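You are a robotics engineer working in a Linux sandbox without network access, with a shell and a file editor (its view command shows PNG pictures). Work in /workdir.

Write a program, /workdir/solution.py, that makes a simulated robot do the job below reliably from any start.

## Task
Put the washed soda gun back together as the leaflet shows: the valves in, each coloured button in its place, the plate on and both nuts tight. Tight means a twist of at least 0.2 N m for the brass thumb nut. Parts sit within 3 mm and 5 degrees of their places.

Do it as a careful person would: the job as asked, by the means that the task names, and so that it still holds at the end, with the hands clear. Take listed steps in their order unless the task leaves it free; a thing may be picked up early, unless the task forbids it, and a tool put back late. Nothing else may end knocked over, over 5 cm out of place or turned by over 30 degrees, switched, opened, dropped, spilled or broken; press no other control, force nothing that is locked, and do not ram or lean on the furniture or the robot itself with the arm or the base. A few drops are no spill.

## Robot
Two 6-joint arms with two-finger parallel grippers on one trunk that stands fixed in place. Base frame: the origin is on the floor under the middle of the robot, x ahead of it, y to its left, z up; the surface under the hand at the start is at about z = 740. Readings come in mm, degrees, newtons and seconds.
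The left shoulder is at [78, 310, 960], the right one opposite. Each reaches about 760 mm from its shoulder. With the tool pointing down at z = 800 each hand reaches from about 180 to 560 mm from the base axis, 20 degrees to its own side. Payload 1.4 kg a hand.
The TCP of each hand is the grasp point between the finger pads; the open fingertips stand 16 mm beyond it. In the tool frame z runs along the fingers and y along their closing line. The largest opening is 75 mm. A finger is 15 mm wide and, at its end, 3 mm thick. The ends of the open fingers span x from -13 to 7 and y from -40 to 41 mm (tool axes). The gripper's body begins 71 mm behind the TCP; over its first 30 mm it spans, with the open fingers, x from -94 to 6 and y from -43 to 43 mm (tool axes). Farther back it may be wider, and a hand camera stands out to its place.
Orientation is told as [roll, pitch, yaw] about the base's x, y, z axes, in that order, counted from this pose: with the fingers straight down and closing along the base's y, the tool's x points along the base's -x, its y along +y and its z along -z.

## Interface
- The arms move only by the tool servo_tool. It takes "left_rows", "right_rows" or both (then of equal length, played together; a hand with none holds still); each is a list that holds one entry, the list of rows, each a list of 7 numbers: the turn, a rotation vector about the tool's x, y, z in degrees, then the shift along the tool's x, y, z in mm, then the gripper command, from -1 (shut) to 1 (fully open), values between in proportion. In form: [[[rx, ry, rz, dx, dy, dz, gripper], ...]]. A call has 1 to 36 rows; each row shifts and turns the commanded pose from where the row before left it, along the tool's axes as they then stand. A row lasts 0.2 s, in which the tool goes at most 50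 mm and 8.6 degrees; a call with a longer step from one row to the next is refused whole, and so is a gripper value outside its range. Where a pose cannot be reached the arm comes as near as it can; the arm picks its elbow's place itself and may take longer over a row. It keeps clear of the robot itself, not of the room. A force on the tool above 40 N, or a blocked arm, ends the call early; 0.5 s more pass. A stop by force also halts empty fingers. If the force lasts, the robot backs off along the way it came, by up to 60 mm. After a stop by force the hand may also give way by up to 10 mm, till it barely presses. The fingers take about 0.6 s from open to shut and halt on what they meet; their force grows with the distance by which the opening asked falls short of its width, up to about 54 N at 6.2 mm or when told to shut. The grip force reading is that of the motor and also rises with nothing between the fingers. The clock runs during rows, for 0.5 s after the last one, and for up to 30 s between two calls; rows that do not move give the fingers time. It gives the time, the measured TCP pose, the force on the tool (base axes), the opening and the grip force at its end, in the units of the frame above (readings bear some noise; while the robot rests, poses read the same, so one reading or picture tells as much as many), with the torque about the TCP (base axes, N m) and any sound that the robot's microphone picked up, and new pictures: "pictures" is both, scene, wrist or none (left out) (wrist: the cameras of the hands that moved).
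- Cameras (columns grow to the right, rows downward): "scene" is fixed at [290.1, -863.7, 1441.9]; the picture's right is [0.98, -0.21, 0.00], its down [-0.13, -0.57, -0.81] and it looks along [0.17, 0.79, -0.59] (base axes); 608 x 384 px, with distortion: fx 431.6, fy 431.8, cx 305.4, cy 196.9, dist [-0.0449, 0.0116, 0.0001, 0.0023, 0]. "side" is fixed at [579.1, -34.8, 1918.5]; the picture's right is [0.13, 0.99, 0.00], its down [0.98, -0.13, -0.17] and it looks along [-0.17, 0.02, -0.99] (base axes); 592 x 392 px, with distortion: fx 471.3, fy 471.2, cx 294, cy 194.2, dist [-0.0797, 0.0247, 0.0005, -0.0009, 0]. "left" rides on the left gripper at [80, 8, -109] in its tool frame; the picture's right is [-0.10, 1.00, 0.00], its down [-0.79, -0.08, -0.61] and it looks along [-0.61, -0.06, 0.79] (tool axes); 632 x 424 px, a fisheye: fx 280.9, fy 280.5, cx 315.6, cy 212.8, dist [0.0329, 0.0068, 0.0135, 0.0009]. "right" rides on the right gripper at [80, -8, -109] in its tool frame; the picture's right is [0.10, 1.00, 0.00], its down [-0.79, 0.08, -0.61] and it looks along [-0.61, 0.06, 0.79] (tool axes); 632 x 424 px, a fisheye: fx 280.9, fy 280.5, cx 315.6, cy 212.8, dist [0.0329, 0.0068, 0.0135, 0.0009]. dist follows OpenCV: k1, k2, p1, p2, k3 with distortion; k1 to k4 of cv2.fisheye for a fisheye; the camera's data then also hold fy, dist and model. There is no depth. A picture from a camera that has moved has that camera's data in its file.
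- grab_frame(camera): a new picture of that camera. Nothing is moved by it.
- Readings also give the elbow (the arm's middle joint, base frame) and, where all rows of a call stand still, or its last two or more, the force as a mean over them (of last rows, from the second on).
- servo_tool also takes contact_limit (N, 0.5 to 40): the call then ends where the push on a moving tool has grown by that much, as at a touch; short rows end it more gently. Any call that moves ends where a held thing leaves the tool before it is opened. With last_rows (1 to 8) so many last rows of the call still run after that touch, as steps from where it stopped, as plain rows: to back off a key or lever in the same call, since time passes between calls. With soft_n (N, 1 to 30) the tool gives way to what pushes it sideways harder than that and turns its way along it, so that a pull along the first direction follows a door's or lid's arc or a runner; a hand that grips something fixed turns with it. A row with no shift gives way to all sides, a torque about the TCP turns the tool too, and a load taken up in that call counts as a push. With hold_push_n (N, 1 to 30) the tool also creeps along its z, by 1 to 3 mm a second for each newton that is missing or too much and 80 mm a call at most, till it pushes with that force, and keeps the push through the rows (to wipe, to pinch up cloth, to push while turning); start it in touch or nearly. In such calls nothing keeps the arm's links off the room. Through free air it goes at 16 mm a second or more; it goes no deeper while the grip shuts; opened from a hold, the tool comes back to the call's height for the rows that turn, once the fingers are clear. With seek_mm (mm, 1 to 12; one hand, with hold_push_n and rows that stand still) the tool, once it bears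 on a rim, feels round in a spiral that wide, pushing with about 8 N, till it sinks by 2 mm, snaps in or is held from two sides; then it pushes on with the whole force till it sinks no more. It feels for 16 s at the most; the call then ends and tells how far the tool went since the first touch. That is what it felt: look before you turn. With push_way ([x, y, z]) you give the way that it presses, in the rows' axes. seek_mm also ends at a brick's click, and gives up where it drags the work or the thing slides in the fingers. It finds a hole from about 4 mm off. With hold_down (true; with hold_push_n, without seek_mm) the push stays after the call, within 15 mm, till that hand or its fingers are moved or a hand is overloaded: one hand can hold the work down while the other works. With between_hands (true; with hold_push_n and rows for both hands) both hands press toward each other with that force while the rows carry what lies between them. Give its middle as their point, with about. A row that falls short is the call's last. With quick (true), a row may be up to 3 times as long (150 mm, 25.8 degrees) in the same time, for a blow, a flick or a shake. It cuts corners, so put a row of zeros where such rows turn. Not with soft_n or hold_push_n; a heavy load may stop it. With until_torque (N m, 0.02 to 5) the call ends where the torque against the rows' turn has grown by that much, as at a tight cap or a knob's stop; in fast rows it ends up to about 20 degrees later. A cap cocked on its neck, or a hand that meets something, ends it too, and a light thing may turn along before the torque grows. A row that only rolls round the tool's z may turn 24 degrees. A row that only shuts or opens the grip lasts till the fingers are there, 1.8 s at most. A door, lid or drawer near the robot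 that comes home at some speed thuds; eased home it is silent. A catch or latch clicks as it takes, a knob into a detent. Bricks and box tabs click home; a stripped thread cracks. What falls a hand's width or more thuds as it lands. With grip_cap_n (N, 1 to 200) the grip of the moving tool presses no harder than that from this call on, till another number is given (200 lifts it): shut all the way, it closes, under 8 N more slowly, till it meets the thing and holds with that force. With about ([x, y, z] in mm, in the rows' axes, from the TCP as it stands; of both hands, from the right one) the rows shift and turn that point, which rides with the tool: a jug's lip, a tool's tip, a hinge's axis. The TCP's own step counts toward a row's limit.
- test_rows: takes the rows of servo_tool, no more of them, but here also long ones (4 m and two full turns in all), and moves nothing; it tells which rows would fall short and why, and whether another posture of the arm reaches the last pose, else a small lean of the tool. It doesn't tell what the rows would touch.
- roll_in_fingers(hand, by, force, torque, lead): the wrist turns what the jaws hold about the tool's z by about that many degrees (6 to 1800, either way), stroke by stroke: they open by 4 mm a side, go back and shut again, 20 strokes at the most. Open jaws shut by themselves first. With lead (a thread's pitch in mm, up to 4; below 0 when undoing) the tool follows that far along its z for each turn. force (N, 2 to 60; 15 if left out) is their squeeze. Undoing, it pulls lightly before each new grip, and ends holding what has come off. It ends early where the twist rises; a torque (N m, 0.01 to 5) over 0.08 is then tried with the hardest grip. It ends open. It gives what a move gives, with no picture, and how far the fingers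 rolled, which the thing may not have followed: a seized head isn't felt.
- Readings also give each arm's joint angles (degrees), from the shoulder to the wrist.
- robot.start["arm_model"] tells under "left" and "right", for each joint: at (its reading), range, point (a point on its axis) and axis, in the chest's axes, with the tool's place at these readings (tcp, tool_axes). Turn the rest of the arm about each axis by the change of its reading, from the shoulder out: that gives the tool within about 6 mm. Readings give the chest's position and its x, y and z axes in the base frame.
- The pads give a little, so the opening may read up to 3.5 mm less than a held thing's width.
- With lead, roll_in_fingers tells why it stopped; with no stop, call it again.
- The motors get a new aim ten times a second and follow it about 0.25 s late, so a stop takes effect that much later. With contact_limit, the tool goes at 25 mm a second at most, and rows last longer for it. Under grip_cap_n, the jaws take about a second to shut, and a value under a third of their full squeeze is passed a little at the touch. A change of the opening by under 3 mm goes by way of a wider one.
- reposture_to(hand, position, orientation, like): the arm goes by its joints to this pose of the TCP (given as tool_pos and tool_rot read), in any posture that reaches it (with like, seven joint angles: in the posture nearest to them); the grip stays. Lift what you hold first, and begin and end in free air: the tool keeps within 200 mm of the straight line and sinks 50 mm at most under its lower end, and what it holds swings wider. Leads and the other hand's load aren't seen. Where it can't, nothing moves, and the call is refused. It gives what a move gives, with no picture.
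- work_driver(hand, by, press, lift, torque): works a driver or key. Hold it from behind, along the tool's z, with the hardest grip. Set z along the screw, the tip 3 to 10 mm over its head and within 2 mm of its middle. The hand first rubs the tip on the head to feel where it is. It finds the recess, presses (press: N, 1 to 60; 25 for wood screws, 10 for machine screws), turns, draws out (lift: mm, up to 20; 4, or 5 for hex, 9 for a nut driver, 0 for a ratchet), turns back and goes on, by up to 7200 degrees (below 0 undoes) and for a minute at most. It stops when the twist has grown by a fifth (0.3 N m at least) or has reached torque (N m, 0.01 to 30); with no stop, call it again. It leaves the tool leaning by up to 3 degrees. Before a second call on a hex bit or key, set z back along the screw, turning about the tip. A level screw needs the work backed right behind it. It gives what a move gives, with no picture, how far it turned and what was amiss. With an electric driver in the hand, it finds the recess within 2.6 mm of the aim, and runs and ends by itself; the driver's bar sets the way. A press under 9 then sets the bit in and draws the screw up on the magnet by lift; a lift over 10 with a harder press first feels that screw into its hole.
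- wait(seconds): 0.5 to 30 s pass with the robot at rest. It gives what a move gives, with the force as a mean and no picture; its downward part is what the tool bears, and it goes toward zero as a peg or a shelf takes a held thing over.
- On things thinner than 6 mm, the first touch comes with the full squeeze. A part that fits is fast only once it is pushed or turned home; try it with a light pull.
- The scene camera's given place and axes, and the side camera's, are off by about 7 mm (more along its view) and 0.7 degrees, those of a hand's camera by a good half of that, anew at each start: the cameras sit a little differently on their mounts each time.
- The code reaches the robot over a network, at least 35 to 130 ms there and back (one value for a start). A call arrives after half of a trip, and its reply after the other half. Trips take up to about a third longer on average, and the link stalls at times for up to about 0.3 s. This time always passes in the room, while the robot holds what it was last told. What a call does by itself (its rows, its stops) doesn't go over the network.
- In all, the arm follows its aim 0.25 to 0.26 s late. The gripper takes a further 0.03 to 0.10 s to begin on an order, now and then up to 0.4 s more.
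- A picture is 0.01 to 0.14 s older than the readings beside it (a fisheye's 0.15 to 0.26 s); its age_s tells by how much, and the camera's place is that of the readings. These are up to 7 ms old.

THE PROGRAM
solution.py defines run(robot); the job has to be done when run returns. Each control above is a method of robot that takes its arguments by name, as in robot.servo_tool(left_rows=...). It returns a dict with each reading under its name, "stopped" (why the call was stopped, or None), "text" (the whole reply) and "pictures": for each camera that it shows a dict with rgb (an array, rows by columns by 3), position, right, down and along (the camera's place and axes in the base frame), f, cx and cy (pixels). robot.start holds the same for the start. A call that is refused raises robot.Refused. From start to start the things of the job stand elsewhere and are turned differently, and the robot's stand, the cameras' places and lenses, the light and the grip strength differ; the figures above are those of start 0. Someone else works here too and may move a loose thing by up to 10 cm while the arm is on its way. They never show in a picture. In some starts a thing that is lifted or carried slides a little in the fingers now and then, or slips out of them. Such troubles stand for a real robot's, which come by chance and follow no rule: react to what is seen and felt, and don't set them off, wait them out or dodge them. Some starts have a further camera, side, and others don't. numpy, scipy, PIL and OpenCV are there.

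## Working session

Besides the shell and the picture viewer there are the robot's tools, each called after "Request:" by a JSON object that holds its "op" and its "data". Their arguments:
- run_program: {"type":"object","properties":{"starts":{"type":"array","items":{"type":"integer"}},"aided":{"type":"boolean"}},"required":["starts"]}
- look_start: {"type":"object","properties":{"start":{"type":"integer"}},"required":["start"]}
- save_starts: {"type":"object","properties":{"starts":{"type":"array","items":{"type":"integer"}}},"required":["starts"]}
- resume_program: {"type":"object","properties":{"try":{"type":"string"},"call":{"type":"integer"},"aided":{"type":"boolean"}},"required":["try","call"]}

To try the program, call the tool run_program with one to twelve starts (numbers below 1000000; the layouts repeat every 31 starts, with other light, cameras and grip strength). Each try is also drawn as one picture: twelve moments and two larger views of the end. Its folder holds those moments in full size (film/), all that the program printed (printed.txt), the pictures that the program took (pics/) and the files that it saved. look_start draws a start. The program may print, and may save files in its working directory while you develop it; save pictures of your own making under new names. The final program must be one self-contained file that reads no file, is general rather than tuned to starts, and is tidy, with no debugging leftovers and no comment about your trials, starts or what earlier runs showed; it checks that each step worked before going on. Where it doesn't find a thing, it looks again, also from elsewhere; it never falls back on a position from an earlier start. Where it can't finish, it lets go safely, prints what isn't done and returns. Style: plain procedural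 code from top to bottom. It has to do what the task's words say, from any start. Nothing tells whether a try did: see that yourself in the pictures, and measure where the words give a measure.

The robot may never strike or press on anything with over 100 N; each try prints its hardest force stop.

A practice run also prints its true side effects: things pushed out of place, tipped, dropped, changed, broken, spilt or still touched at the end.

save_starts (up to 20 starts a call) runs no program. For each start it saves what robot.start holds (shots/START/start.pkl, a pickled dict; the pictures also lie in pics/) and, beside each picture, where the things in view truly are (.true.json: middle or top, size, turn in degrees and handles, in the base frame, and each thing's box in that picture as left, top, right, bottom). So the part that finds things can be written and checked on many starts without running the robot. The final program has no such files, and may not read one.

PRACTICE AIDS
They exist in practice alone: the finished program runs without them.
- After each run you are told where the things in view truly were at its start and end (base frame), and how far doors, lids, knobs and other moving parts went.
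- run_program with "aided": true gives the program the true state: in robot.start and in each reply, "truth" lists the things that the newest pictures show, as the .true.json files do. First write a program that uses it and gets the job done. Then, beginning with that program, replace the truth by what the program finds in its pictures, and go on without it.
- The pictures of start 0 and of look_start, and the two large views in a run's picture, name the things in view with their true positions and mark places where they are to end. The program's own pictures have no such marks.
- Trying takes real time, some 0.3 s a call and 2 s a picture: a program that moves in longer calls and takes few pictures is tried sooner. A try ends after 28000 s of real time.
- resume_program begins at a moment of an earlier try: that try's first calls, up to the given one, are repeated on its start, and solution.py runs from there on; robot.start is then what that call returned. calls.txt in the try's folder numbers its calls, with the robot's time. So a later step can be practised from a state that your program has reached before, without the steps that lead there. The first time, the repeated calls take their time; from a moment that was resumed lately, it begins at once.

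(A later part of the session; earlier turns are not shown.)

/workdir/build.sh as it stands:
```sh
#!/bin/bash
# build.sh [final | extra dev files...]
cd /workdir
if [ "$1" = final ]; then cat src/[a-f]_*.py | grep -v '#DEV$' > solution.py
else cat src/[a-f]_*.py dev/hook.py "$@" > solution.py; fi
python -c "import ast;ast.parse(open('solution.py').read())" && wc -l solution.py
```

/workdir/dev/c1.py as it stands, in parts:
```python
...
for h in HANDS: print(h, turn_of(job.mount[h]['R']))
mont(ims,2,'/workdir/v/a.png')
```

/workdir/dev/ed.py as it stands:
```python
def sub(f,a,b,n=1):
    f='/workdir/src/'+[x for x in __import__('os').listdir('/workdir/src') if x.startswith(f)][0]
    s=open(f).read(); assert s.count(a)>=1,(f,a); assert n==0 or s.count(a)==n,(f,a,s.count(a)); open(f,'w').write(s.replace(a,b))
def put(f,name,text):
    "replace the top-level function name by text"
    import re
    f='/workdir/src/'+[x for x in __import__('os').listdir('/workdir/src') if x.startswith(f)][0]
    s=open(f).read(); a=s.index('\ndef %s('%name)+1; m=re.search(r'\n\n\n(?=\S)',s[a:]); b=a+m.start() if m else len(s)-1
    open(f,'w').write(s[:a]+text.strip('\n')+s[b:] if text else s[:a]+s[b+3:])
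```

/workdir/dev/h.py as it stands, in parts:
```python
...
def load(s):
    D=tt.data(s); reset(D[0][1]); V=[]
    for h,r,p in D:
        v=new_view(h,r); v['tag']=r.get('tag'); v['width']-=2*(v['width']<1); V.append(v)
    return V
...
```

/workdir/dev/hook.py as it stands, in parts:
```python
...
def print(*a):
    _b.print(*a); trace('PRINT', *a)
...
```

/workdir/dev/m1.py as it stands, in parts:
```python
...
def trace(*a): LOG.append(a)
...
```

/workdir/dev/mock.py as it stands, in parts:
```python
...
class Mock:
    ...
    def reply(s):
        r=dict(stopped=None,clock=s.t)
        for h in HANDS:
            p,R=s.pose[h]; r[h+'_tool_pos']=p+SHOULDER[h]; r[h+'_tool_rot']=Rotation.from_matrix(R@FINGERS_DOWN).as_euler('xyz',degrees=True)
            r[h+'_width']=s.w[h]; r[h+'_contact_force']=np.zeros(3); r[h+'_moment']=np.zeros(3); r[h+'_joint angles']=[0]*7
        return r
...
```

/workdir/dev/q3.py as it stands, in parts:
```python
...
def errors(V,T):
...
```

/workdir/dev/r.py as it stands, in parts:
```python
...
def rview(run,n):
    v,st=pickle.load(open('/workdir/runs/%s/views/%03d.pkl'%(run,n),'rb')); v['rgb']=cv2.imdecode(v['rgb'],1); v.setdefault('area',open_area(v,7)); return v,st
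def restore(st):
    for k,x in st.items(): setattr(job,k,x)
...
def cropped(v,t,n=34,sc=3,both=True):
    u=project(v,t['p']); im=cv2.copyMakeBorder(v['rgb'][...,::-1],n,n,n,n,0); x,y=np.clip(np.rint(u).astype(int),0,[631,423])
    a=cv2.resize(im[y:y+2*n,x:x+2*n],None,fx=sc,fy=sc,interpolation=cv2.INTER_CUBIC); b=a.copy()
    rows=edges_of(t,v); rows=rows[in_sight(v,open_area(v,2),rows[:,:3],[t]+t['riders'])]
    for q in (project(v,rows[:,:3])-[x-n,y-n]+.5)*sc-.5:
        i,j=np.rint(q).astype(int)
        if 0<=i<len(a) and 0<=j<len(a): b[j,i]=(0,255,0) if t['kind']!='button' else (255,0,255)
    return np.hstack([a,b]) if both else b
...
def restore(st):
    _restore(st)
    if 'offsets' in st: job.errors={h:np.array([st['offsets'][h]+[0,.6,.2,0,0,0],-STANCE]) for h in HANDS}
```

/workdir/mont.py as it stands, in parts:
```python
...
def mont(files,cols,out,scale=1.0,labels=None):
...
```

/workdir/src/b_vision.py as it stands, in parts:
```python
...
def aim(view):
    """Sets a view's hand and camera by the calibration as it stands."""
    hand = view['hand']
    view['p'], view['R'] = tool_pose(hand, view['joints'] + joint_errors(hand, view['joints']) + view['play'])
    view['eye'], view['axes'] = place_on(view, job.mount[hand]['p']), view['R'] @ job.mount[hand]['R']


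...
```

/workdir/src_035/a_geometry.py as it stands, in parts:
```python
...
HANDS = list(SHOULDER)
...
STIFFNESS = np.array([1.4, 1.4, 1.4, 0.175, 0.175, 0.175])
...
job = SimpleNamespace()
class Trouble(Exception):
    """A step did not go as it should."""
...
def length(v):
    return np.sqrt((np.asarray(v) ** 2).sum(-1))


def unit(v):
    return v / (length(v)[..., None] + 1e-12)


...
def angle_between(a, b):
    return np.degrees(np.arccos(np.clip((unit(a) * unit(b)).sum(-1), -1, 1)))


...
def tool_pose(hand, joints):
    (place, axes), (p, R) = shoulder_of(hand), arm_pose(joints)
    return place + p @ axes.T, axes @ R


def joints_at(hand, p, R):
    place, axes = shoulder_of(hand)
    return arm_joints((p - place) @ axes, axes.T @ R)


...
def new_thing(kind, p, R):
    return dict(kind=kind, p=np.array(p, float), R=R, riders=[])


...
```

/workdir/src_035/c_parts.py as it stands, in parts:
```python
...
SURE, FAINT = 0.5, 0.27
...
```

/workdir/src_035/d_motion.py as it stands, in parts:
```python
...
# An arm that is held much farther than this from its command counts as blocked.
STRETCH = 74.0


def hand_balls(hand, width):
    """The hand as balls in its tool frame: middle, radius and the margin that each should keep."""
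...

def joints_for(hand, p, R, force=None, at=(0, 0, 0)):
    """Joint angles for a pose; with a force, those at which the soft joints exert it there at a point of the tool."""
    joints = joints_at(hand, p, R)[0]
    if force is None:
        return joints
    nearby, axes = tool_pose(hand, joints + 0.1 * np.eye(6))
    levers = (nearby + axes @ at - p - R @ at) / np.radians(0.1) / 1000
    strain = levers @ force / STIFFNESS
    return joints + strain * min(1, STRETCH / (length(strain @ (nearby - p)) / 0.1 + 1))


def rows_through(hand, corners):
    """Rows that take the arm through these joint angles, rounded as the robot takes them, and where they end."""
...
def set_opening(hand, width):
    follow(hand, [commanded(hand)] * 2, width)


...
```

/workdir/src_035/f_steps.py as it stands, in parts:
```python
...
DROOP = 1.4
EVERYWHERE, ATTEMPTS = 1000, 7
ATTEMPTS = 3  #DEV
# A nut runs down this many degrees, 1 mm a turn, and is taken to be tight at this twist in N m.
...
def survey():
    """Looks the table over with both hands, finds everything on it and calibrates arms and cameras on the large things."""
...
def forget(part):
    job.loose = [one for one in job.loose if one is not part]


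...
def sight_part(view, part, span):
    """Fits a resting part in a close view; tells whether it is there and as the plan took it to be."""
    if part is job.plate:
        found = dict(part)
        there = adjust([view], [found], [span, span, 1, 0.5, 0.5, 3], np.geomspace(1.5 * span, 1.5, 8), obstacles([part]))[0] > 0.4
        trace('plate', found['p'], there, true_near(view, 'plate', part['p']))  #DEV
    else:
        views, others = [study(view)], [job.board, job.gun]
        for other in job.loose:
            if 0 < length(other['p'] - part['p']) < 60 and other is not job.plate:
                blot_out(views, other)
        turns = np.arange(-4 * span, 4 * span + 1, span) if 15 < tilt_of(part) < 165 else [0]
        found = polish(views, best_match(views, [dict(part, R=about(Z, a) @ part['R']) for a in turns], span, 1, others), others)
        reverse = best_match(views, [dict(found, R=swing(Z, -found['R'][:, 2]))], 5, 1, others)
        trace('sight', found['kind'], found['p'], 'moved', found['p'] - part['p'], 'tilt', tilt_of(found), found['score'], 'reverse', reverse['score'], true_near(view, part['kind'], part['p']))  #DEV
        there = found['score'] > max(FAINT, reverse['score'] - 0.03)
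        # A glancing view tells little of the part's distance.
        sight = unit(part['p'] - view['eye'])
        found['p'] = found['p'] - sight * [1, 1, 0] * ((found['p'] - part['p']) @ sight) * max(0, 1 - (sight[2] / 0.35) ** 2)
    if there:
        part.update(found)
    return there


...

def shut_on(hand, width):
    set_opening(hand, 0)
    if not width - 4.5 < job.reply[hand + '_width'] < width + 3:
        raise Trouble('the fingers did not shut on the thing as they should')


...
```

```bash
cd /workdir; grep -v ' spot ' runs/035_start83/log.txt | grep -B22 -A3 "PRINT nut 2" | cut -c1-230; echo ......; grep -v ' spot ' runs/035_start83/log.txt | grep -B16 -A1 "PRINT valve 6" | cut -c1-230; echo .....;  grep -v ' spot ' runs/035_start41/log.txt | sed -n '/STEP nut 2/,$p' | grep -vE "look round|  \. " | cut -c1-230 | head -80
```

```text
1838/183   . 769 r 9 [672.1 -67.8 766.8] off [0.6 4.2 9.4] F [-4.0, -0.9, 1.9] Mz 0.01 w 37.7 
1838/183 lower miss [ 0.56 -1.62 -0.84] had [0.24 1.55 0.26]
1839/183   . 770 r 3 [672.9 -66.8 765.6] off [ 0.7  1.  -1.2] F [-0.9, -0.4, -0.1] Mz -0.01 w 37.7 
1839/183   view 287
1839/183 sight nut [684.9  -69.77 750.42] moved [ 4.89 -1.59 -0.23] tilt 0.03 0.34 reverse 0.01 ('brass ', [669.0, -75.0, 751.0], 'tilt', 0, 'yaw', 126.0)
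1839/183 take miss [ 2.66 -4.62  0.15]
1842/183   . 771 r 9 [674.9 -70.5 764.1] off [0.3 4.1 7.2] F [-5.8, -2.4, 1.0] Mz 0.01 w 37.7 
1842/183 lower miss [ 0.67 -0.98  1.69] had [ 0.44  0.98 -0.04]
1844/183   . 772 r 9 [674.7 -71.6 766. ] off [-0.1  3.4  8.6] F [-3.3, -2.0, -0.1] Mz 0.02 w 37.7 
1844/183 lower miss [ 0.85  0.13 -0.26] had [0.68 0.64 0.55]
1846/183   . 773 r 3 [673.7 -70.  767.6] off [-1.   1.6  1.6] F [-2.5, -0.4, 0.3] Mz 0.0 w 37.7 
1846/184   view 288
1846/184 sight nut [686.65 -67.76 750.36] moved [ 3.8   2.43 -0.06] tilt 0.03 0.39 reverse 0.04 ('brass ', [669.0, -75.0, 751.0], 'tilt', 0, 'yaw', 126.0)
1846/184 take miss [ 3.97  0.6  -1.95]
1848/184   . 774 r 9 [674.4 -70.3 749.7] off [-3.   2.5 -7.5] F [4.4, 2.9, -2.1] Mz 0.0 w 37.7 
1848/184 lower miss [ 3.34  0.9  15.94] had [0.97 0.69 0.46]
1851/184   . 775 r 10 [684.1 -68.1 781.6] off [ 5.5  4.4 23. ] F [-5.2, -2.3, 3.0] Mz -0.04 w 37.8 
1851/184 lower miss [ -6.43  -1.28 -15.92] had [2.14 1.   1.86]
1854/184   . 776 r 9 [679.9 -69.  771.9] off [ 2.7  4.  14.7] F [-5.8, -1.7, 1.7] Mz 0.03 w 37.7 
1854/184 lower miss [-2.15 -0.38 -6.25] had [0.74 0.56 0.46]
1856/184   . 777 r 9 [678.2 -68.9 779.9] off [ 1.9  4.3 24. ] F [-3.5, -1.4, 0.9] Mz 0.0 w 37.7 stopped in row 9 (right hand): the force on the tool passed its limit at 40 N (the readings are from after the stop); the commanded po
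1857/184   . 778 r 0 [678.  -68.3 778.5] off [ 7.  10.2 -0.6] F [0.1, 0.1, 0.1] Mz 0.02 w 37.7 take command ('stops so far', '1, the hardest at 40 N')
1857/184 PRINT nut 2: stopped in row 9 (right hand): the force on the tool passed its limit at 40 N (the readings are from after the stop); the commanded pose is now the measured one
1858/184   . 779 r 5 [691.7 -62.1 844.1] off [ -1.8  -0.7 -13.7] F [0.8, 0.4, -1.9] Mz 0.0 w 37.7  ('stops so far', '1, the hardest at 40 N')
1862/184   . 780 r 13 [ 426.8 -170.7  945.5] off [-4.8 -4.4 -9.6] F [-1.3, 0.0, -1.1] Mz 0.03 w 7.4  ('stops so far', '1, the hardest at 40 N')
1862/184   view 289
......
992/130   . 379 l 23 [697.2  77.  812.1] off [ 3.5 -3.2 10.8] F [-3.9, 0.9, 1.0] Mz -0.01 w 23.6 
992/130   view 166
992/130 sight valve [692.27  76.89 745.61] moved [0.37 0.87 0.06] tilt 83.82 0.7 reverse 0.47 ('gun va', [677.0, 72.0, 745.0], 'tilt', 83, 'yaw', 73.0)
995/130   . 380 l 9 [694.1  80.7 762.1] off [ 3.4  1.5 10.3] F [-4.2, 1.5, 2.6] Mz 0.02 w 23.6 
995/130 lower miss [-0.16  0.44 -0.78] had [ 0.47  0.18 -0.71]
996/130   . 381 l 3 [696.4  81.1 764.5] off [2.3 0.4 2.4] F [0.0, -1.1, -0.3] Mz 0.0 w 23.6 
996/130   view 167
996/130 sight valve [695.36  77.87 745.41] moved [ 3.09  0.98 -0.2 ] tilt 83.19 0.73 reverse 0.33 ('gun va', [677.0, 72.0, 745.0], 'tilt', 83, 'yaw', 73.0)
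996/130 take miss [ 0.69  2.01 -3.15]
999/130   . 382 l 9 [695.3  81.7 762.1] off [ 2.1  1.1 10.6] F [-3.0, 1.4, 1.9] Mz -0.04 w 23.6 
999/130 lower miss [ 1.13  0.59 -0.77] had [ 0.41  0.33 -0.99]
1000/130   . 383 l 3 [695.8  81.7 763. ] off [ 0.5 -0.   0.9] F [3.4, -0.8, 1.0] Mz 0.02 w 23.6 
1000/130   view 168
1000/130 sight valve [696.6   77.56 745.02] moved [ 1.36 -0.31 -0.39] tilt 83.01 0.65 reverse 0.36 ('gun va', [677.0, 72.0, 745.0], 'tilt', 83, 'yaw', 73.0)
1000/130 take miss [ 1.8   0.3  -1.68]
1002/130   . 384 l 2 [694.4  82.1 760.6] off [-0.9  0.4 -1.5] F [2.5, -1.1, -0.2] Mz -0.08 w 0.0 
1002/130 PRINT valve 6: the fingers did not shut on the thing as they should
1003/130   . 385 l 2 [694.8  80.  761.8] off [-0.5 -1.7 -0.3] F [1.5, -0.9, -0.4] Mz 0.0 w 12.0 
.....
1228/162 STEP nut 2
1228/168 RELAY nut [ 452.26 -317.98  751.16] 179.82 right -1.82 45.0 0 0.26
1239/168   view 198
1239/169 sight nut [ 449.55 -325.48  751.16] moved [-2.72 -7.5   0.01] tilt 179.82 -0.27 reverse -0.28 ('brass ', [379.0, -327.0, 751.0], 'tilt', 180, 'yaw', 135.0)
1239/169 PRINT nut 2: a nut is not where it was
1249/169   view 199
1257/170   view 200
1257/174 fit gun [0.89 0.39 0.41 0.52 0.39 0.44 0.17 0.13 0.16 0.15 0.12 0.16 0.15 0.17 0.15 0.15 0.17 0.16 0.14 0.18 0.15 0.15 0.15 0.15] [432.99  48.11 836.48] 11.11 ('soda g', [460.0, 49.0, 805.0], 'tilt', 0, 'yaw', 11.0)
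1270/175   view 201
1270/175 board moved [-0.53  0.25 -0.03] [-0.01  0.01  0.04] 0.52 3
1276/175   view 202
1278/175   view 203
1280/176   view 204
1284/176   view 205
1284/177 FOUND nut [ 363.47 -325.22  751.02] tilt 179.82 -2.45 0.65 [ 0.32  1.02 -0.19]
1284/177 gun cost 0.41 barred 0 options 0
1284/177 STEP nut 2
1284/185 RELAY nut [ 363.47 -325.22  751.02] 179.82 right 277.55 -40.0 0 0.9
1299/185   view 206
1299/185 sight nut [ 361.74 -325.19  751.22] moved [-1.73  0.03  0.19] tilt 179.82 0.45 reverse 0.54 ('brass ', [362.0, -328.0, 751.0], 'tilt', 180, 'yaw', 134.0)
1299/185 PRINT nut 2: a nut is not where it was
1308/186   view 207
1317/186   view 208
1317/190 fit gun [0.89 0.41 0.41 0.53 0.39 0.44 0.18 0.14 0.15 0.14 0.12 0.16 0.15 0.17 0.14 0.15 0.17 0.16 0.14 0.18 0.15 0.16 0.15 0.15] [433.18  48.06 836.34] 11.06 ('soda g', [460.0, 49.0, 805.0], 'tilt', 0, 'yaw', 11.0)
1328/191   view 209
1328/191 board moved [-0.41  0.37 -0.03] [-0.01  0.01  0.03] 0.53 3
1334/191   view 210
1337/192   view 211
1340/192   view 212
1342/192   view 213
1342/193 FOUND nut [ 363.04 -323.89  751.03] tilt 179.82 1.38 0.65 [ 0.31  1.19 -0.47]
1342/193 gun cost 0.41 barred 0 options 0
1342/193 STEP nut 2
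1342/198 RELAY nut [ 363.04 -323.89  751.03] 179.82 right 311.38 45.0 0 0.72
1352/199   view 214
1352/199 sight nut [ 362.25 -323.08  750.81] moved [-0.79  0.81 -0.22] tilt 179.82 0.67 reverse 0.15 ('brass ', [362.0, -328.0, 751.0], 'tilt', 180, 'yaw', 134.0)
1354/199 lower miss [4.03 0.39 0.8 ] had [-0.36 -0.11  3.45]
1356/199 lower miss [ 3.44 -0.21  0.79] had [1.04 0.03 3.72]
1359/199 lower miss [2.74 0.77 0.38] had [ 2.25 -0.04  4.  ]
1361/199 lower miss [ 1.55 -0.32  0.57] had [3.2  0.23 4.13]
1362/199   view 215
1362/199 sight nut [ 358.65 -321.57  750.61] moved [-3.6   1.51 -0.2 ] tilt 179.83 0.52 reverse 0.19 None
1362/199 take miss [-0.76 -1.06  0.86]
1367/199   view 216
1367/199 held scores 0.35 0.46 1.29 10.0
1367/199 held [-0.85 -0.38 10.  ] axis [0.72 0.   0.69] moved [-0.53 -0.38 -0.15] 0 at [ 359.54 -322.69  784.37] ('brass ', [360.0, -328.0, 784.0], 'tilt', 180, 'yaw', 134.0)
1367/200 set down 51.19 [ 380.   -240.    762.96] 93.65
1373/200   view 217
1376/200 lower miss [-0.13 -0.42  1.32] had [3.75 0.12 4.33]
1382/200   view 218
1382/201 sight nut [ 376.49 -239.4   762.37] moved [-3.75 -0.24  0.09] tilt 88.74 0.44 reverse 0.21 ('brass ', [377.0, -243.0, 762.0], 'tilt', 90, 'yaw', -172.0)
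1382/202 RELAY nut [ 376.49 -239.4   762.37] 88.74 right 98.05 -40.0 0 0.72
1390/202   view 219
1390/202 sight nut [ 376.41 -241.48  762.27] moved [-0.08 -2.07 -0.1 ] tilt 90.07 0.27 reverse 0.13 ('brass ', [377.0, -243.0, 762.0], 'tilt', 90, 'yaw', -172.0)
1390/202 PRINT nut 2: a nut is not where it was
1396/202 PRINT not done: nut 2, tightening nut 2
```

```bash
cd /workdir/dev; cat > s3.py <<'EOF'
from r import *
# s3.py kind run:n ... crops round the loose part of that kind nearest to the TCP
ims=[]
for a in sys.argv[2:]:
    run,n=a.split(':'); n=int(n)
    v,st=rview(run,n)
    try: st2=rview(run,n+1)[1]
    except Exception: st2=st
    restore(st); aim(v)
    t=min([p for p in st['loose'] if p['kind']==sys.argv[1]],key=lambda p:length(p['p']-v['p']))
    im=cropped(v,t,50,3); cv2.putText(im,a,(2,14),0,.5,(0,0,255)); ims.append(im)
mont(ims,2,'/workdir/v/a.png')
EOF
rm -f ../v/a.png; python s3.py nut 035_start41:206 035_start41:219 035_start41:214 035_start41:218 035_start83:287 035_start83:288; python - <<'EOF'
from r import *
for n in (286,287,288):
    v,st=rview('035_start83',n); restore(st); aim(v); print(n,v['joints'],joints_at('right',v['p'],v['R']), joints_at('right',v['p']+30*Z,v['R'])[1])
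EOF
grep -n "" ../runs/035_start83/calls.txt | sed -n '772,779p' | cut -c1-300
```

```text
286 [21.59 72.01 39.08 27.46 -7.48  3.37] (array([21.93, 72.67, 38.89, 24.39, -8.19,  9.09]), np.float64(12.345388633969435)) 8.27800748822483
287 [21.88 79.36 34.81 24.78 -7.62  3.24] (array([22.22, 80.03, 34.62, 21.7 , -8.32,  8.96]), np.float64(8.516218806240659)) 7.195410236370208
288 [21.54 79.65 33.54 26.12 -7.31  2.92] (array([21.88, 80.32, 33.35, 23.04, -8.02,  8.64]), np.float64(7.5152276195797185)) 6.023049528482147
772:772 1844.2 s servo_tool
773:773 1845.5 s servo_tool
774:774 1848.2 s servo_tool
775:775 1851.1 s servo_tool
776:776 1853.5 s servo_tool
777:777 1856.0 s servo_tool
778:778 1856.8 s reposture_to
779:779 1858.5 s servo_tool
```

View /workdir/v/a.png

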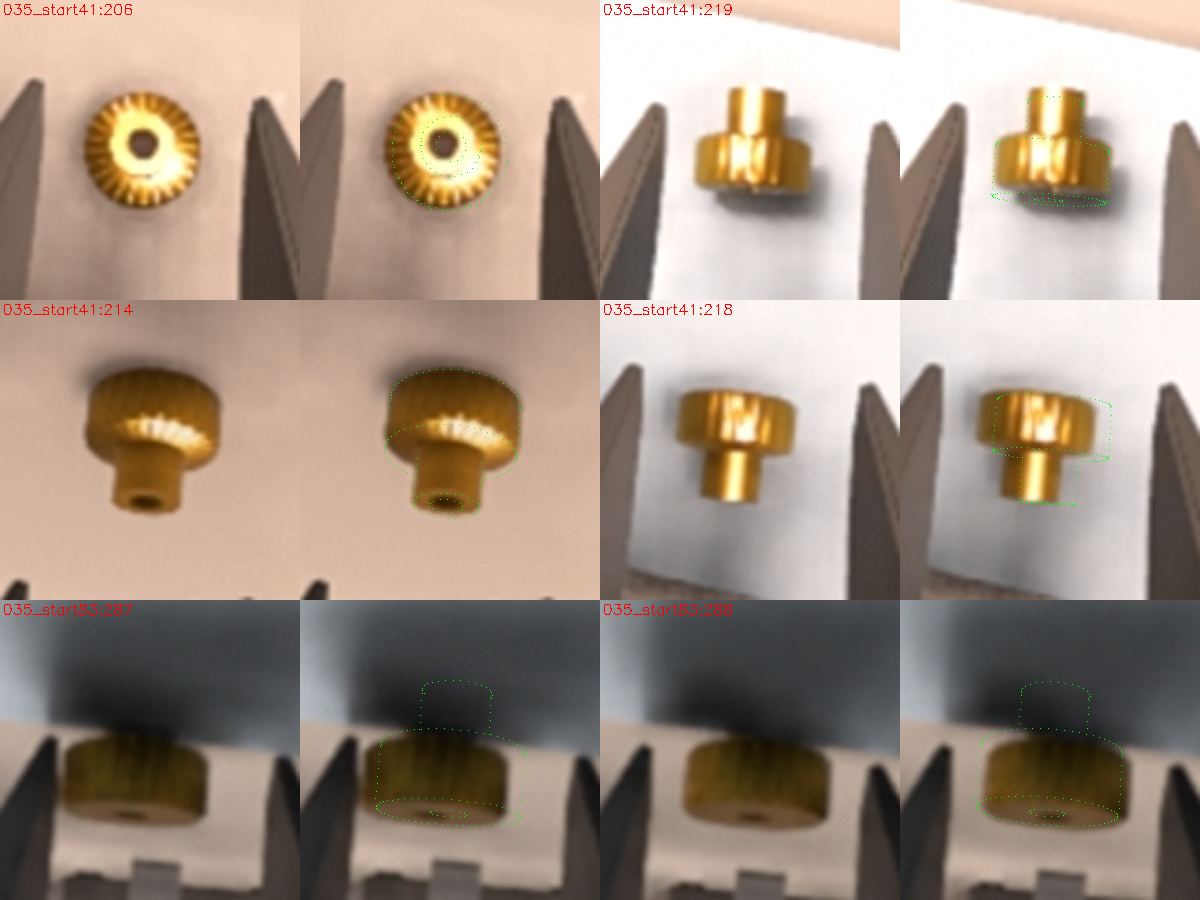

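```bash
cd /workdir/dev; python - <<'EOF'
from r import *
s=pickle.load(open("/workdir/shots/0/start.pkl","rb"))
print([(j['range'],j['at']) for j in s['arm_model']['right']['joints']] if 'joints' in s['arm_model']['right'] else s['arm_model']['right'])
out=[]
for f in sorted(glob.glob('/workdir/runs/03[3-5]_*/views/*.pkl')):
    v,st=pickle.load(open(f,'rb'))
    c=st['command'].get(v['hand'])
    if c is not None and c[2]<33: out.append((c[2],f[14:26]+f[-7:-4],c.round(1),(v['joints']-c).round(1)))
for o in sorted(out,key=lambda o:o[0])[:45]: print(*o[1:])
EOF
grep -v ' spot ' ../runs/034_start19/log.txt | grep -B16 -A1 "PRINT.*40 N" | cut -c1-200
```

```text
{'at': [29.15, 12.73, 0.0, 83.6, 83.8, 89.81, 29.05], 'range': [[-148.0, 173.0], [-88.0, 118.0], [0.0, 0.0], [2.0, 175.0], [-88.0, 88.0], [2.0, 178.0], [-118.0, 118.0]], 'point': [[60.0, -300.0, -40.9], [77.5, -290.2, 0.0], [77.5, -290.2, 0.0], [128.2, -261.9, 257.5], [346.7, -140.1, 290.1], [381.1, -120.9, 216.1], [346.4, -140.1, 180.9]], 'axis': [[0.0, 0.0, 1.0], [-0.4871, 0.8733, 0.0], [0.0, 0.0, 0.0], [-0.4871, 0.8733, 0.0], [-0.4871, 0.8733, 0.0], [-0.8733, -0.4871, 0.0022], [-0.0036, 0.0019, -1.0]], 'slides': [False, False, False, False, False, False, False], 'tcp': [302.0, -139.9, 50.0], 'tool_axes': [[-1.0, -0.0018, 0.0036], [-0.0018, 1.0, 0.0019], [-0.0036, 0.0019, -1.0]]}
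034_start30/166 [ 20.8  62.4  26.2  77.5  26.4 -56.5] [ 0.4 -2.7  4.3 -2.6 -0.4  0.7]
034_start52/357 [  2.2  60.1  30.   83.9  24.1 -70.8] [ 0.1 -1.4  2.  -1.8 -0.1  0.1]
034_start25/199 [ 29.8  60.   30.1  78.3  28.5 -68.8] [ 0.2 -1.1  1.5 -1.  -0.3  0. ]
035_start83/300 [20.4 74.4 30.2 27.3 -1.8 -3.6] [ 0.   2.3 -1.2  1.3  0.1 -0. ]
035_start50/056 [-45.1  57.3  30.2  60.9   3.8 -14.4] [-0.   1.5 -0.8  0.5  0.2  0. ]
034_start52/362 [20.7 74.7 30.4 26.3 -2.4 -3.4] [ 0.   1.6 -1.2  0.9 -0.   0. ]
034_start17/173 [ 33.6  58.6  30.4  80.2  16.4 -68.4] [ 0.2 -1.1  1.  -0.5 -0.2  0.2]
035_start55/198 [-35.9  58.6  30.7  75.6  22.2 -63.6] [ 0.2  0.  -0.1  0.4 -0.2  0.3]
033_start21/172 [21.3 80.8 30.7 25.4 -6.3  2. ] [0.1 0.5 0.3 0.3 0.  0.1]
033_start21/173 [21.4 74.2 31.1 25.4 -6.3  2.7] [-0.   1.8 -1.3  1.6  0.2 -0. ]
035_start50/217 [ 31.6  58.4  31.2  79.4  19.7 -66.5] [-0.1  0.2 -0.9  0.  -0.  -0.2]
034_start15/126 [24.8 71.2 31.2 46.  -1.2 -2.4] [ 0.   1.   0.3 -0.2 -0.   0. ]
034_start15/164 [-39.6  59.1  31.2  77.5  27.4 -68.3] [ 0.  -1.6  2.  -1.  -0.4  0.3]
034_start17/101 [22.3 70.5 31.2 39.5 -2.8 -2.1] [ 0.   1.2 -0.6  0.6  0.  -0.1]
033_start21/171 [21.3 80.8 31.6 26.6 -6.1  1.9] [ 0.  -0.3  0.6 -0.3  0.1  0. ]
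035_start83/299 [20.3 80.8 31.6 26.4 -1.8 -2.7] [ 0.1 -0.   0.4 -0.7  0.   0. ]
035_start51/091 [-13.   70.7  31.9  44.8   0.7  -9.4] [ 0.   1.1  0.6 -0.6 -0.   0. ]
034_start52/361 [20.6 80.7 32.1 25.9 -2.4 -1.6] [ 0.1  0.9 -1.9  0.9  0.1  0.1]
035_start83/288 [21.4 80.4 32.2 26.9 -7.4  2.9] [ 0.1 -0.8  1.3 -0.7  0.1  0. ]
035_start83/063 [ 22.7  88.2  32.4   3.7   8.1 -99.6] [ 0.1  0.7 -1.6  0.9 -0.   0. ]
035_start34/195 [-15.3  79.8  32.6  65.3  39.   95.6] [-0.1 -0.7 -0.   0.  -0.3 -0.2]
034_start17/100 [22.3 76.6 32.8 37.9 -2.7 -2.1] [ 0.   0.1 -0.4  0.1 -0.   0. ]
034_start17/098 [22.2 72.  32.9 42.2 -2.7 -2.1] [ 0.1 -0.6 -0.2 -0.1 -0.1 -0. ]
034_start15/123 [25.  71.1 32.9 45.1 -1.2 -1.9] [-0.  -0.9  0.2  0.   0.1 -0.1]
754/98   . 314 r 10 [628.  -99.1 764.1] off [-1.5  0.8  2.6] F [0.1, 1.0, 0.8] Mz -0.01 w 28.6  ('stops so far', 1)
754/98 lower miss [-1.89 -0.14 -0.34] had [4.79 3.14 6.  ]
755/98   . 315 r 2 [624.1 -99.8 759.7] off [-3.9 -0.8 -4.4] F [1.9, 1.4, -0.2] Mz -0.02 w 28.6  ('stops so far', 1)
755/98   view 142
755/98 sight button [631.72 -97.53 748.09] moved [ 1.52  0.17 -0.07] tilt 0.02 0.35 reverse 0.06 ('brown ', [641.0, -96.0, 748.0], 'tilt', 0, 'yaw', -40.0)
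755/98 take miss [3.56 0.78 3.96]
758/98   . 316 r 10 [ 627.  -100.   763.2] off [-3.4 -0.2  1.9] F [-6.1, -1.9, 1.3] Mz 0.01 w 28.6  ('stops so far', 1)
758/98 lower miss [0.64 0.93 0.49] had [4.13 3.09 5.88]
759/98   . 317 r 2 [627.  -99.9 759.4] off [ 0.   0.1 -3.8] F [4.1, 2.2, 1.4] Mz -0.06 w 28.6  ('stops so far', 1)
759/98   view 143
759/98 sight button [631.27 -97.21 747.99] moved [-0.45  0.33 -0.1 ] tilt 0.02 0.35 reverse 0.05 ('brown ', [641.0, -96.0, 748.0], 'tilt', 0, 'yaw', -40.0)
759/98 take miss [0.19 1.17 4.22]
762/98   . 318 r 10 [628.5 -99.3 761.5] off [-1.6 -0.2  0.2] F [-7.1, -2.4, 0.4] Mz 0.0 w 28.6  ('stops so far', 1)
762/98 lower miss [-1.33  0.56  2.06] had [4.36 3.42 6.  ]
764/98   . 319 r 10 [627.8 -98.4 760.6] off [-1.9  0.5 -0.7] F [2.7, 0.2, -0.3] Mz 0.01 w 28.6 stopped in row 10 (right hand): the force on the tool passed its limit at 40 N (the readings are from aft
765/98   . 320 r 0 [627.2 -98.3 760.5] off [-16.6  -6.6 -15.2] F [-3.3, -1.5, -0.1] Mz -0.02 w 28.6 take command ('stops so far', '2, the hardest at 40 N')
765/98 PRINT brown button: stopped in row 10 (right hand): the force on the tool passed its limit at 40 N (the readings are from after the stop); the commanded pose is now the measured one
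767/98   . 321 r 5 [634.2 -95.8 815.5] off [0.9 0.3 2.2] F [-4.9, -1.5, 0.1] Mz 0.0 w 28.6  ('stops so far', '2, the hardest at 40 N')
```

```bash
cd /workdir/dev; python - <<'EOF'
from ed import *
put('d','joints_for','''
def joints_for(hand, p, R, force=None, at=(0, 0, 0)):
    """Joint angles for a pose; with a force, those at which the soft joints exert it there at a point of the tool."""
    joints = joints_at(hand, p, R)[0]
    joints = joints + max(0, LEAST_ELBOW - joints[2]) * np.array([0, -0.5, 1, -0.5, 0, 0])
    if force is None:
        return joints
    nearby, axes = tool_pose(hand, joints + 0.1 * np.eye(6))
    levers = (nearby + axes @ at - p - R @ at) / np.radians(0.1) / 1000
    strain = levers @ force / STIFFNESS
    return joints + strain * min(1, STRETCH / (length(strain @ (nearby - p)) / 0.1 + 1))
''')
EOF
grep -n "joints_for(" ../src/*.py | wc -l; sed -n '/^def joints_for/,/^def rows/p' ../src/d_motion.py | head -5
python - <<'EOF'
import re,glob,numpy as np
E={}
for f in sorted(glob.glob('/workdir/runs/03[1-5]_start*/log.txt')):
    L=[l for l in open(f) if ' calibrate ' in l]
    a=re.findall(r'\[(.*?)\]',L[-1]); E[f.split('start')[1].split('/')[0]]=[np.array(x.split(),float) for x in a[2:4]]
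A=np.array([e for v in E.values() for e in v]); np.set_printoptions(precision=2,suppress=True,linewidth=200)
print(len(A)); print(A.mean(0)); print(A.std(0)); print(np.abs(A).max(0))
EOF
```

```text
13
def joints_for(hand, p, R, force=None, at=(0, 0, 0)):
    """Joint angles for a pose; with a force, those at which the soft joints exert it there at a point of the tool."""
    joints = joints_at(hand, p, R)[0]
    joints = joints + max(0, LEAST_ELBOW - joints[2]) * np.array([0, -0.5, 1, -0.5, 0, 0])
    if force is None:
88
[-0.01  0.07  0.05 -0.12  0.3   0.52 -0.05 -0.04  0.5  -0.01 -0.02  0.  ]
[0.26 0.06 0.16 2.2  1.17 2.23 6.06 1.55 0.85 0.04 0.11 0.  ]
[ 0.73  0.25  0.45  4.76  2.91  5.72 12.9   4.94  2.57  0.12  0.35  0.  ]
```

```bash
cd /workdir/dev; python - <<'EOF'
from ed import *
sub('d',"STRETCH = 74.0\n","STRETCH = 74.0\n# With its elbow straighter than this, an arm does not follow the rows steadily.\nLEAST_ELBOW = 28.5\n")
put('f','shut_on','''
def shut_on(hand, width, excess=3):
    set_opening(hand, 0)
    if not width - 4.5 < job.reply[hand + '_width'] < width + excess:
        raise Trouble('the fingers did not shut on the thing as they should')
''')
sub('f',"""    shut_on(hand, width)
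    forget(part)
""","""    shut_on(hand, width, max(3, angle_between(R @ axis, part['R'][:, 2]) / 3))
    if job.reply[hand + '_width'] > width + 3:
        # The jaws have not squared the part: it is held askew, as it lay.
        axis, width = part['R'][:, 2] @ R, job.reply[hand + '_width'] + 1
        trace('ASKEW', axis, width)  #DEV
    forget(part)
""")
sub('f',"""        there = found['score'] > max(FAINT, reverse['score'] - 0.03)
        # A glancing view tells little of the part's distance.
        sight = unit(part['p'] - view['eye'])
""","""        # A view along the part's axis does not tell its ends apart, and a glancing one tells little of its distance.
        sight = unit(part['p'] - view['eye'])
        there = found['score'] > max(FAINT, reverse['score'] - (0.2 if abs(sight @ part['R'][:, 2]) > 0.85 else 0.03))
""")
sub('f',"EVERYWHERE, ATTEMPTS = 1000, 7\nATTEMPTS = 3  #DEV","EVERYWHERE, ATTEMPTS = 1000, 9\nATTEMPTS = 5  #DEV")
EOF
python - <<'EOF'
from r import *
for run,n,kind in (('035_start41',206,'nut'),('034_start52',245,'valve'),('035_start34',195,'button')):
    v,st=rview(run,n); restore(st); aim(v)
    t=min([p for p in st['loose'] if p['kind']==kind],key=lambda p:length(p['p']-v['p']))
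    print(run,n,unit(t['p']-v['eye'])@t['R'][:,2], sight_part(v,t,12))
EOF
grep -h -B2 "PRINT.*is not where it was\|PRINT.*not stayed" ../runs/035_start{35,50,55,61}/log.txt | grep sight | cut -c1-200
```

```text
035_start41 206 0.9940987776685419 True
034_start52 245 0.7498511372194717 False
035_start34 195 0.020994498775560356 False
778/138 sight button [ 482.36 -273.58  759.81] moved [  2.06 -12.99  -0.09] tilt 94.78 0.17 reverse 0.18 ('red gu', [476.0, -277.0, 758.0], 'tilt', 180, 'yaw', -74.0)
382/66 sight button [313.21 -46.91 758.58] moved [-5.83  9.94  0.02] tilt 0.0 -0.23 reverse -0.24 ('blue g', [390.0, 29.0, 759.0], 'tilt', 2, 'yaw', 14.0)
726/143 sight button [ 461.43 -293.75  749.6 ] moved [0.38 1.15 0.16] tilt 93.85 0.35 reverse 0.4 ('yellow', [473.0, -293.0, 749.0], 'tilt', 95, 'yaw', -3.0)
654/90 sight button [ 498.04 -146.43  758.34] moved [ 2.72 -3.97 -0.  ] tilt 0.01 -0.27 reverse -0.28 ('red gu', [478.0, -236.0, 758.0], 'tilt', 0, 'yaw', -6.0)
```

```bash
cd /workdir; rm -rf src_036; cp -r src src_036; ./build.sh
cd dev; cat > m2.py <<'EOF'
from r import *
import copy,h,types
LOG=[]
def trace(*a): LOG.append(a)
h.trace=trace; h.true_near=lambda *a:None
class Enough(Exception): pass
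def stop(*a,**k): raise Enough
h.look_round=stop; h.follow=lambda *a,**k:None
SIG=np.array([0.26,0,0.16,2.2,1.4,2.2])
for run in sys.argv[1:]:
    rng=np.random.default_rng(int(run.split('start')[1]))
    st0=rview(run,1)[1]; N=min(25,len(glob.glob('/workdir/runs/%s/views/*'%run))); ref=rview(run,11)[1]
    for k in range(3):
        restore(copy.deepcopy(st0)); job.overviews=0; job.robot=types.SimpleNamespace(start=None); job.stand=new_thing('stand',900*Z,np.eye(3))
        true={hd:np.clip(rng.normal(0,2,6),-3.3,3.3)*SIG for hd in HANDS}
        V={'left':[rview(run,n)[0] for n in range(1,6)],'right':[rview(run,n)[0] for n in range(6,11)]}
        for hd in HANDS:
            for v in V[hd]: v['joints']=v['joints']+ref['errors'][hd][0]-true[hd]; v['play']=np.zeros(6)
        h.overview=lambda hd:[(aim(v),v)[1] for v in V[hd][:4]]; h.new_view=lambda hd,r:V[hd][4]
        t0=time.time()
        try: survey()
        except Enough: res='ok'
        except Trouble as t: res='TROUBLE '+str(t)
        err=max(np.abs(job.errors[hd][0]-true[hd]).max() for hd in HANDS); gun=length(job.gun['p']-ref['gun']['p'])
        print(run,res,'true',true['left'][3:].round(1),true['right'][3:].round(1),'err %.2f gun %.1f'%(err,gun),'BAD' if err>1.5 or gun>8 else '',LOG[-1][1],'%.0fs'%(time.time()-t0),flush=True)
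EOF
export OMP_NUM_THREADS=1; timeout 100 python m2.py 035_start60; R=($(cd ../runs; ls -d 035_* 034_* 032_* 031_*)); nohup nice python m2.py ${R[@]} > /tmp/o/m2.txt 2>&1 &
```

```text
2109 solution.py
035_start60 ok true [-5.5 -3.6  4.7] [4.2 1.5 1. ] err 0.36 gun 1.2  [0.76 0.79 0.55] 11s
035_start60 ok true [ 3.1 -1.4  3.6] [-0.1  0.  -4.9] err 0.48 gun 3.8  [0.76 0.79 0.56] 11s
035_start60 ok true [ 6.8 -2.1 -4.2] [ 2.3  1.1 -0. ] err 0.44 gun 3.6  [0.76 0.79 0.56] 12s
```

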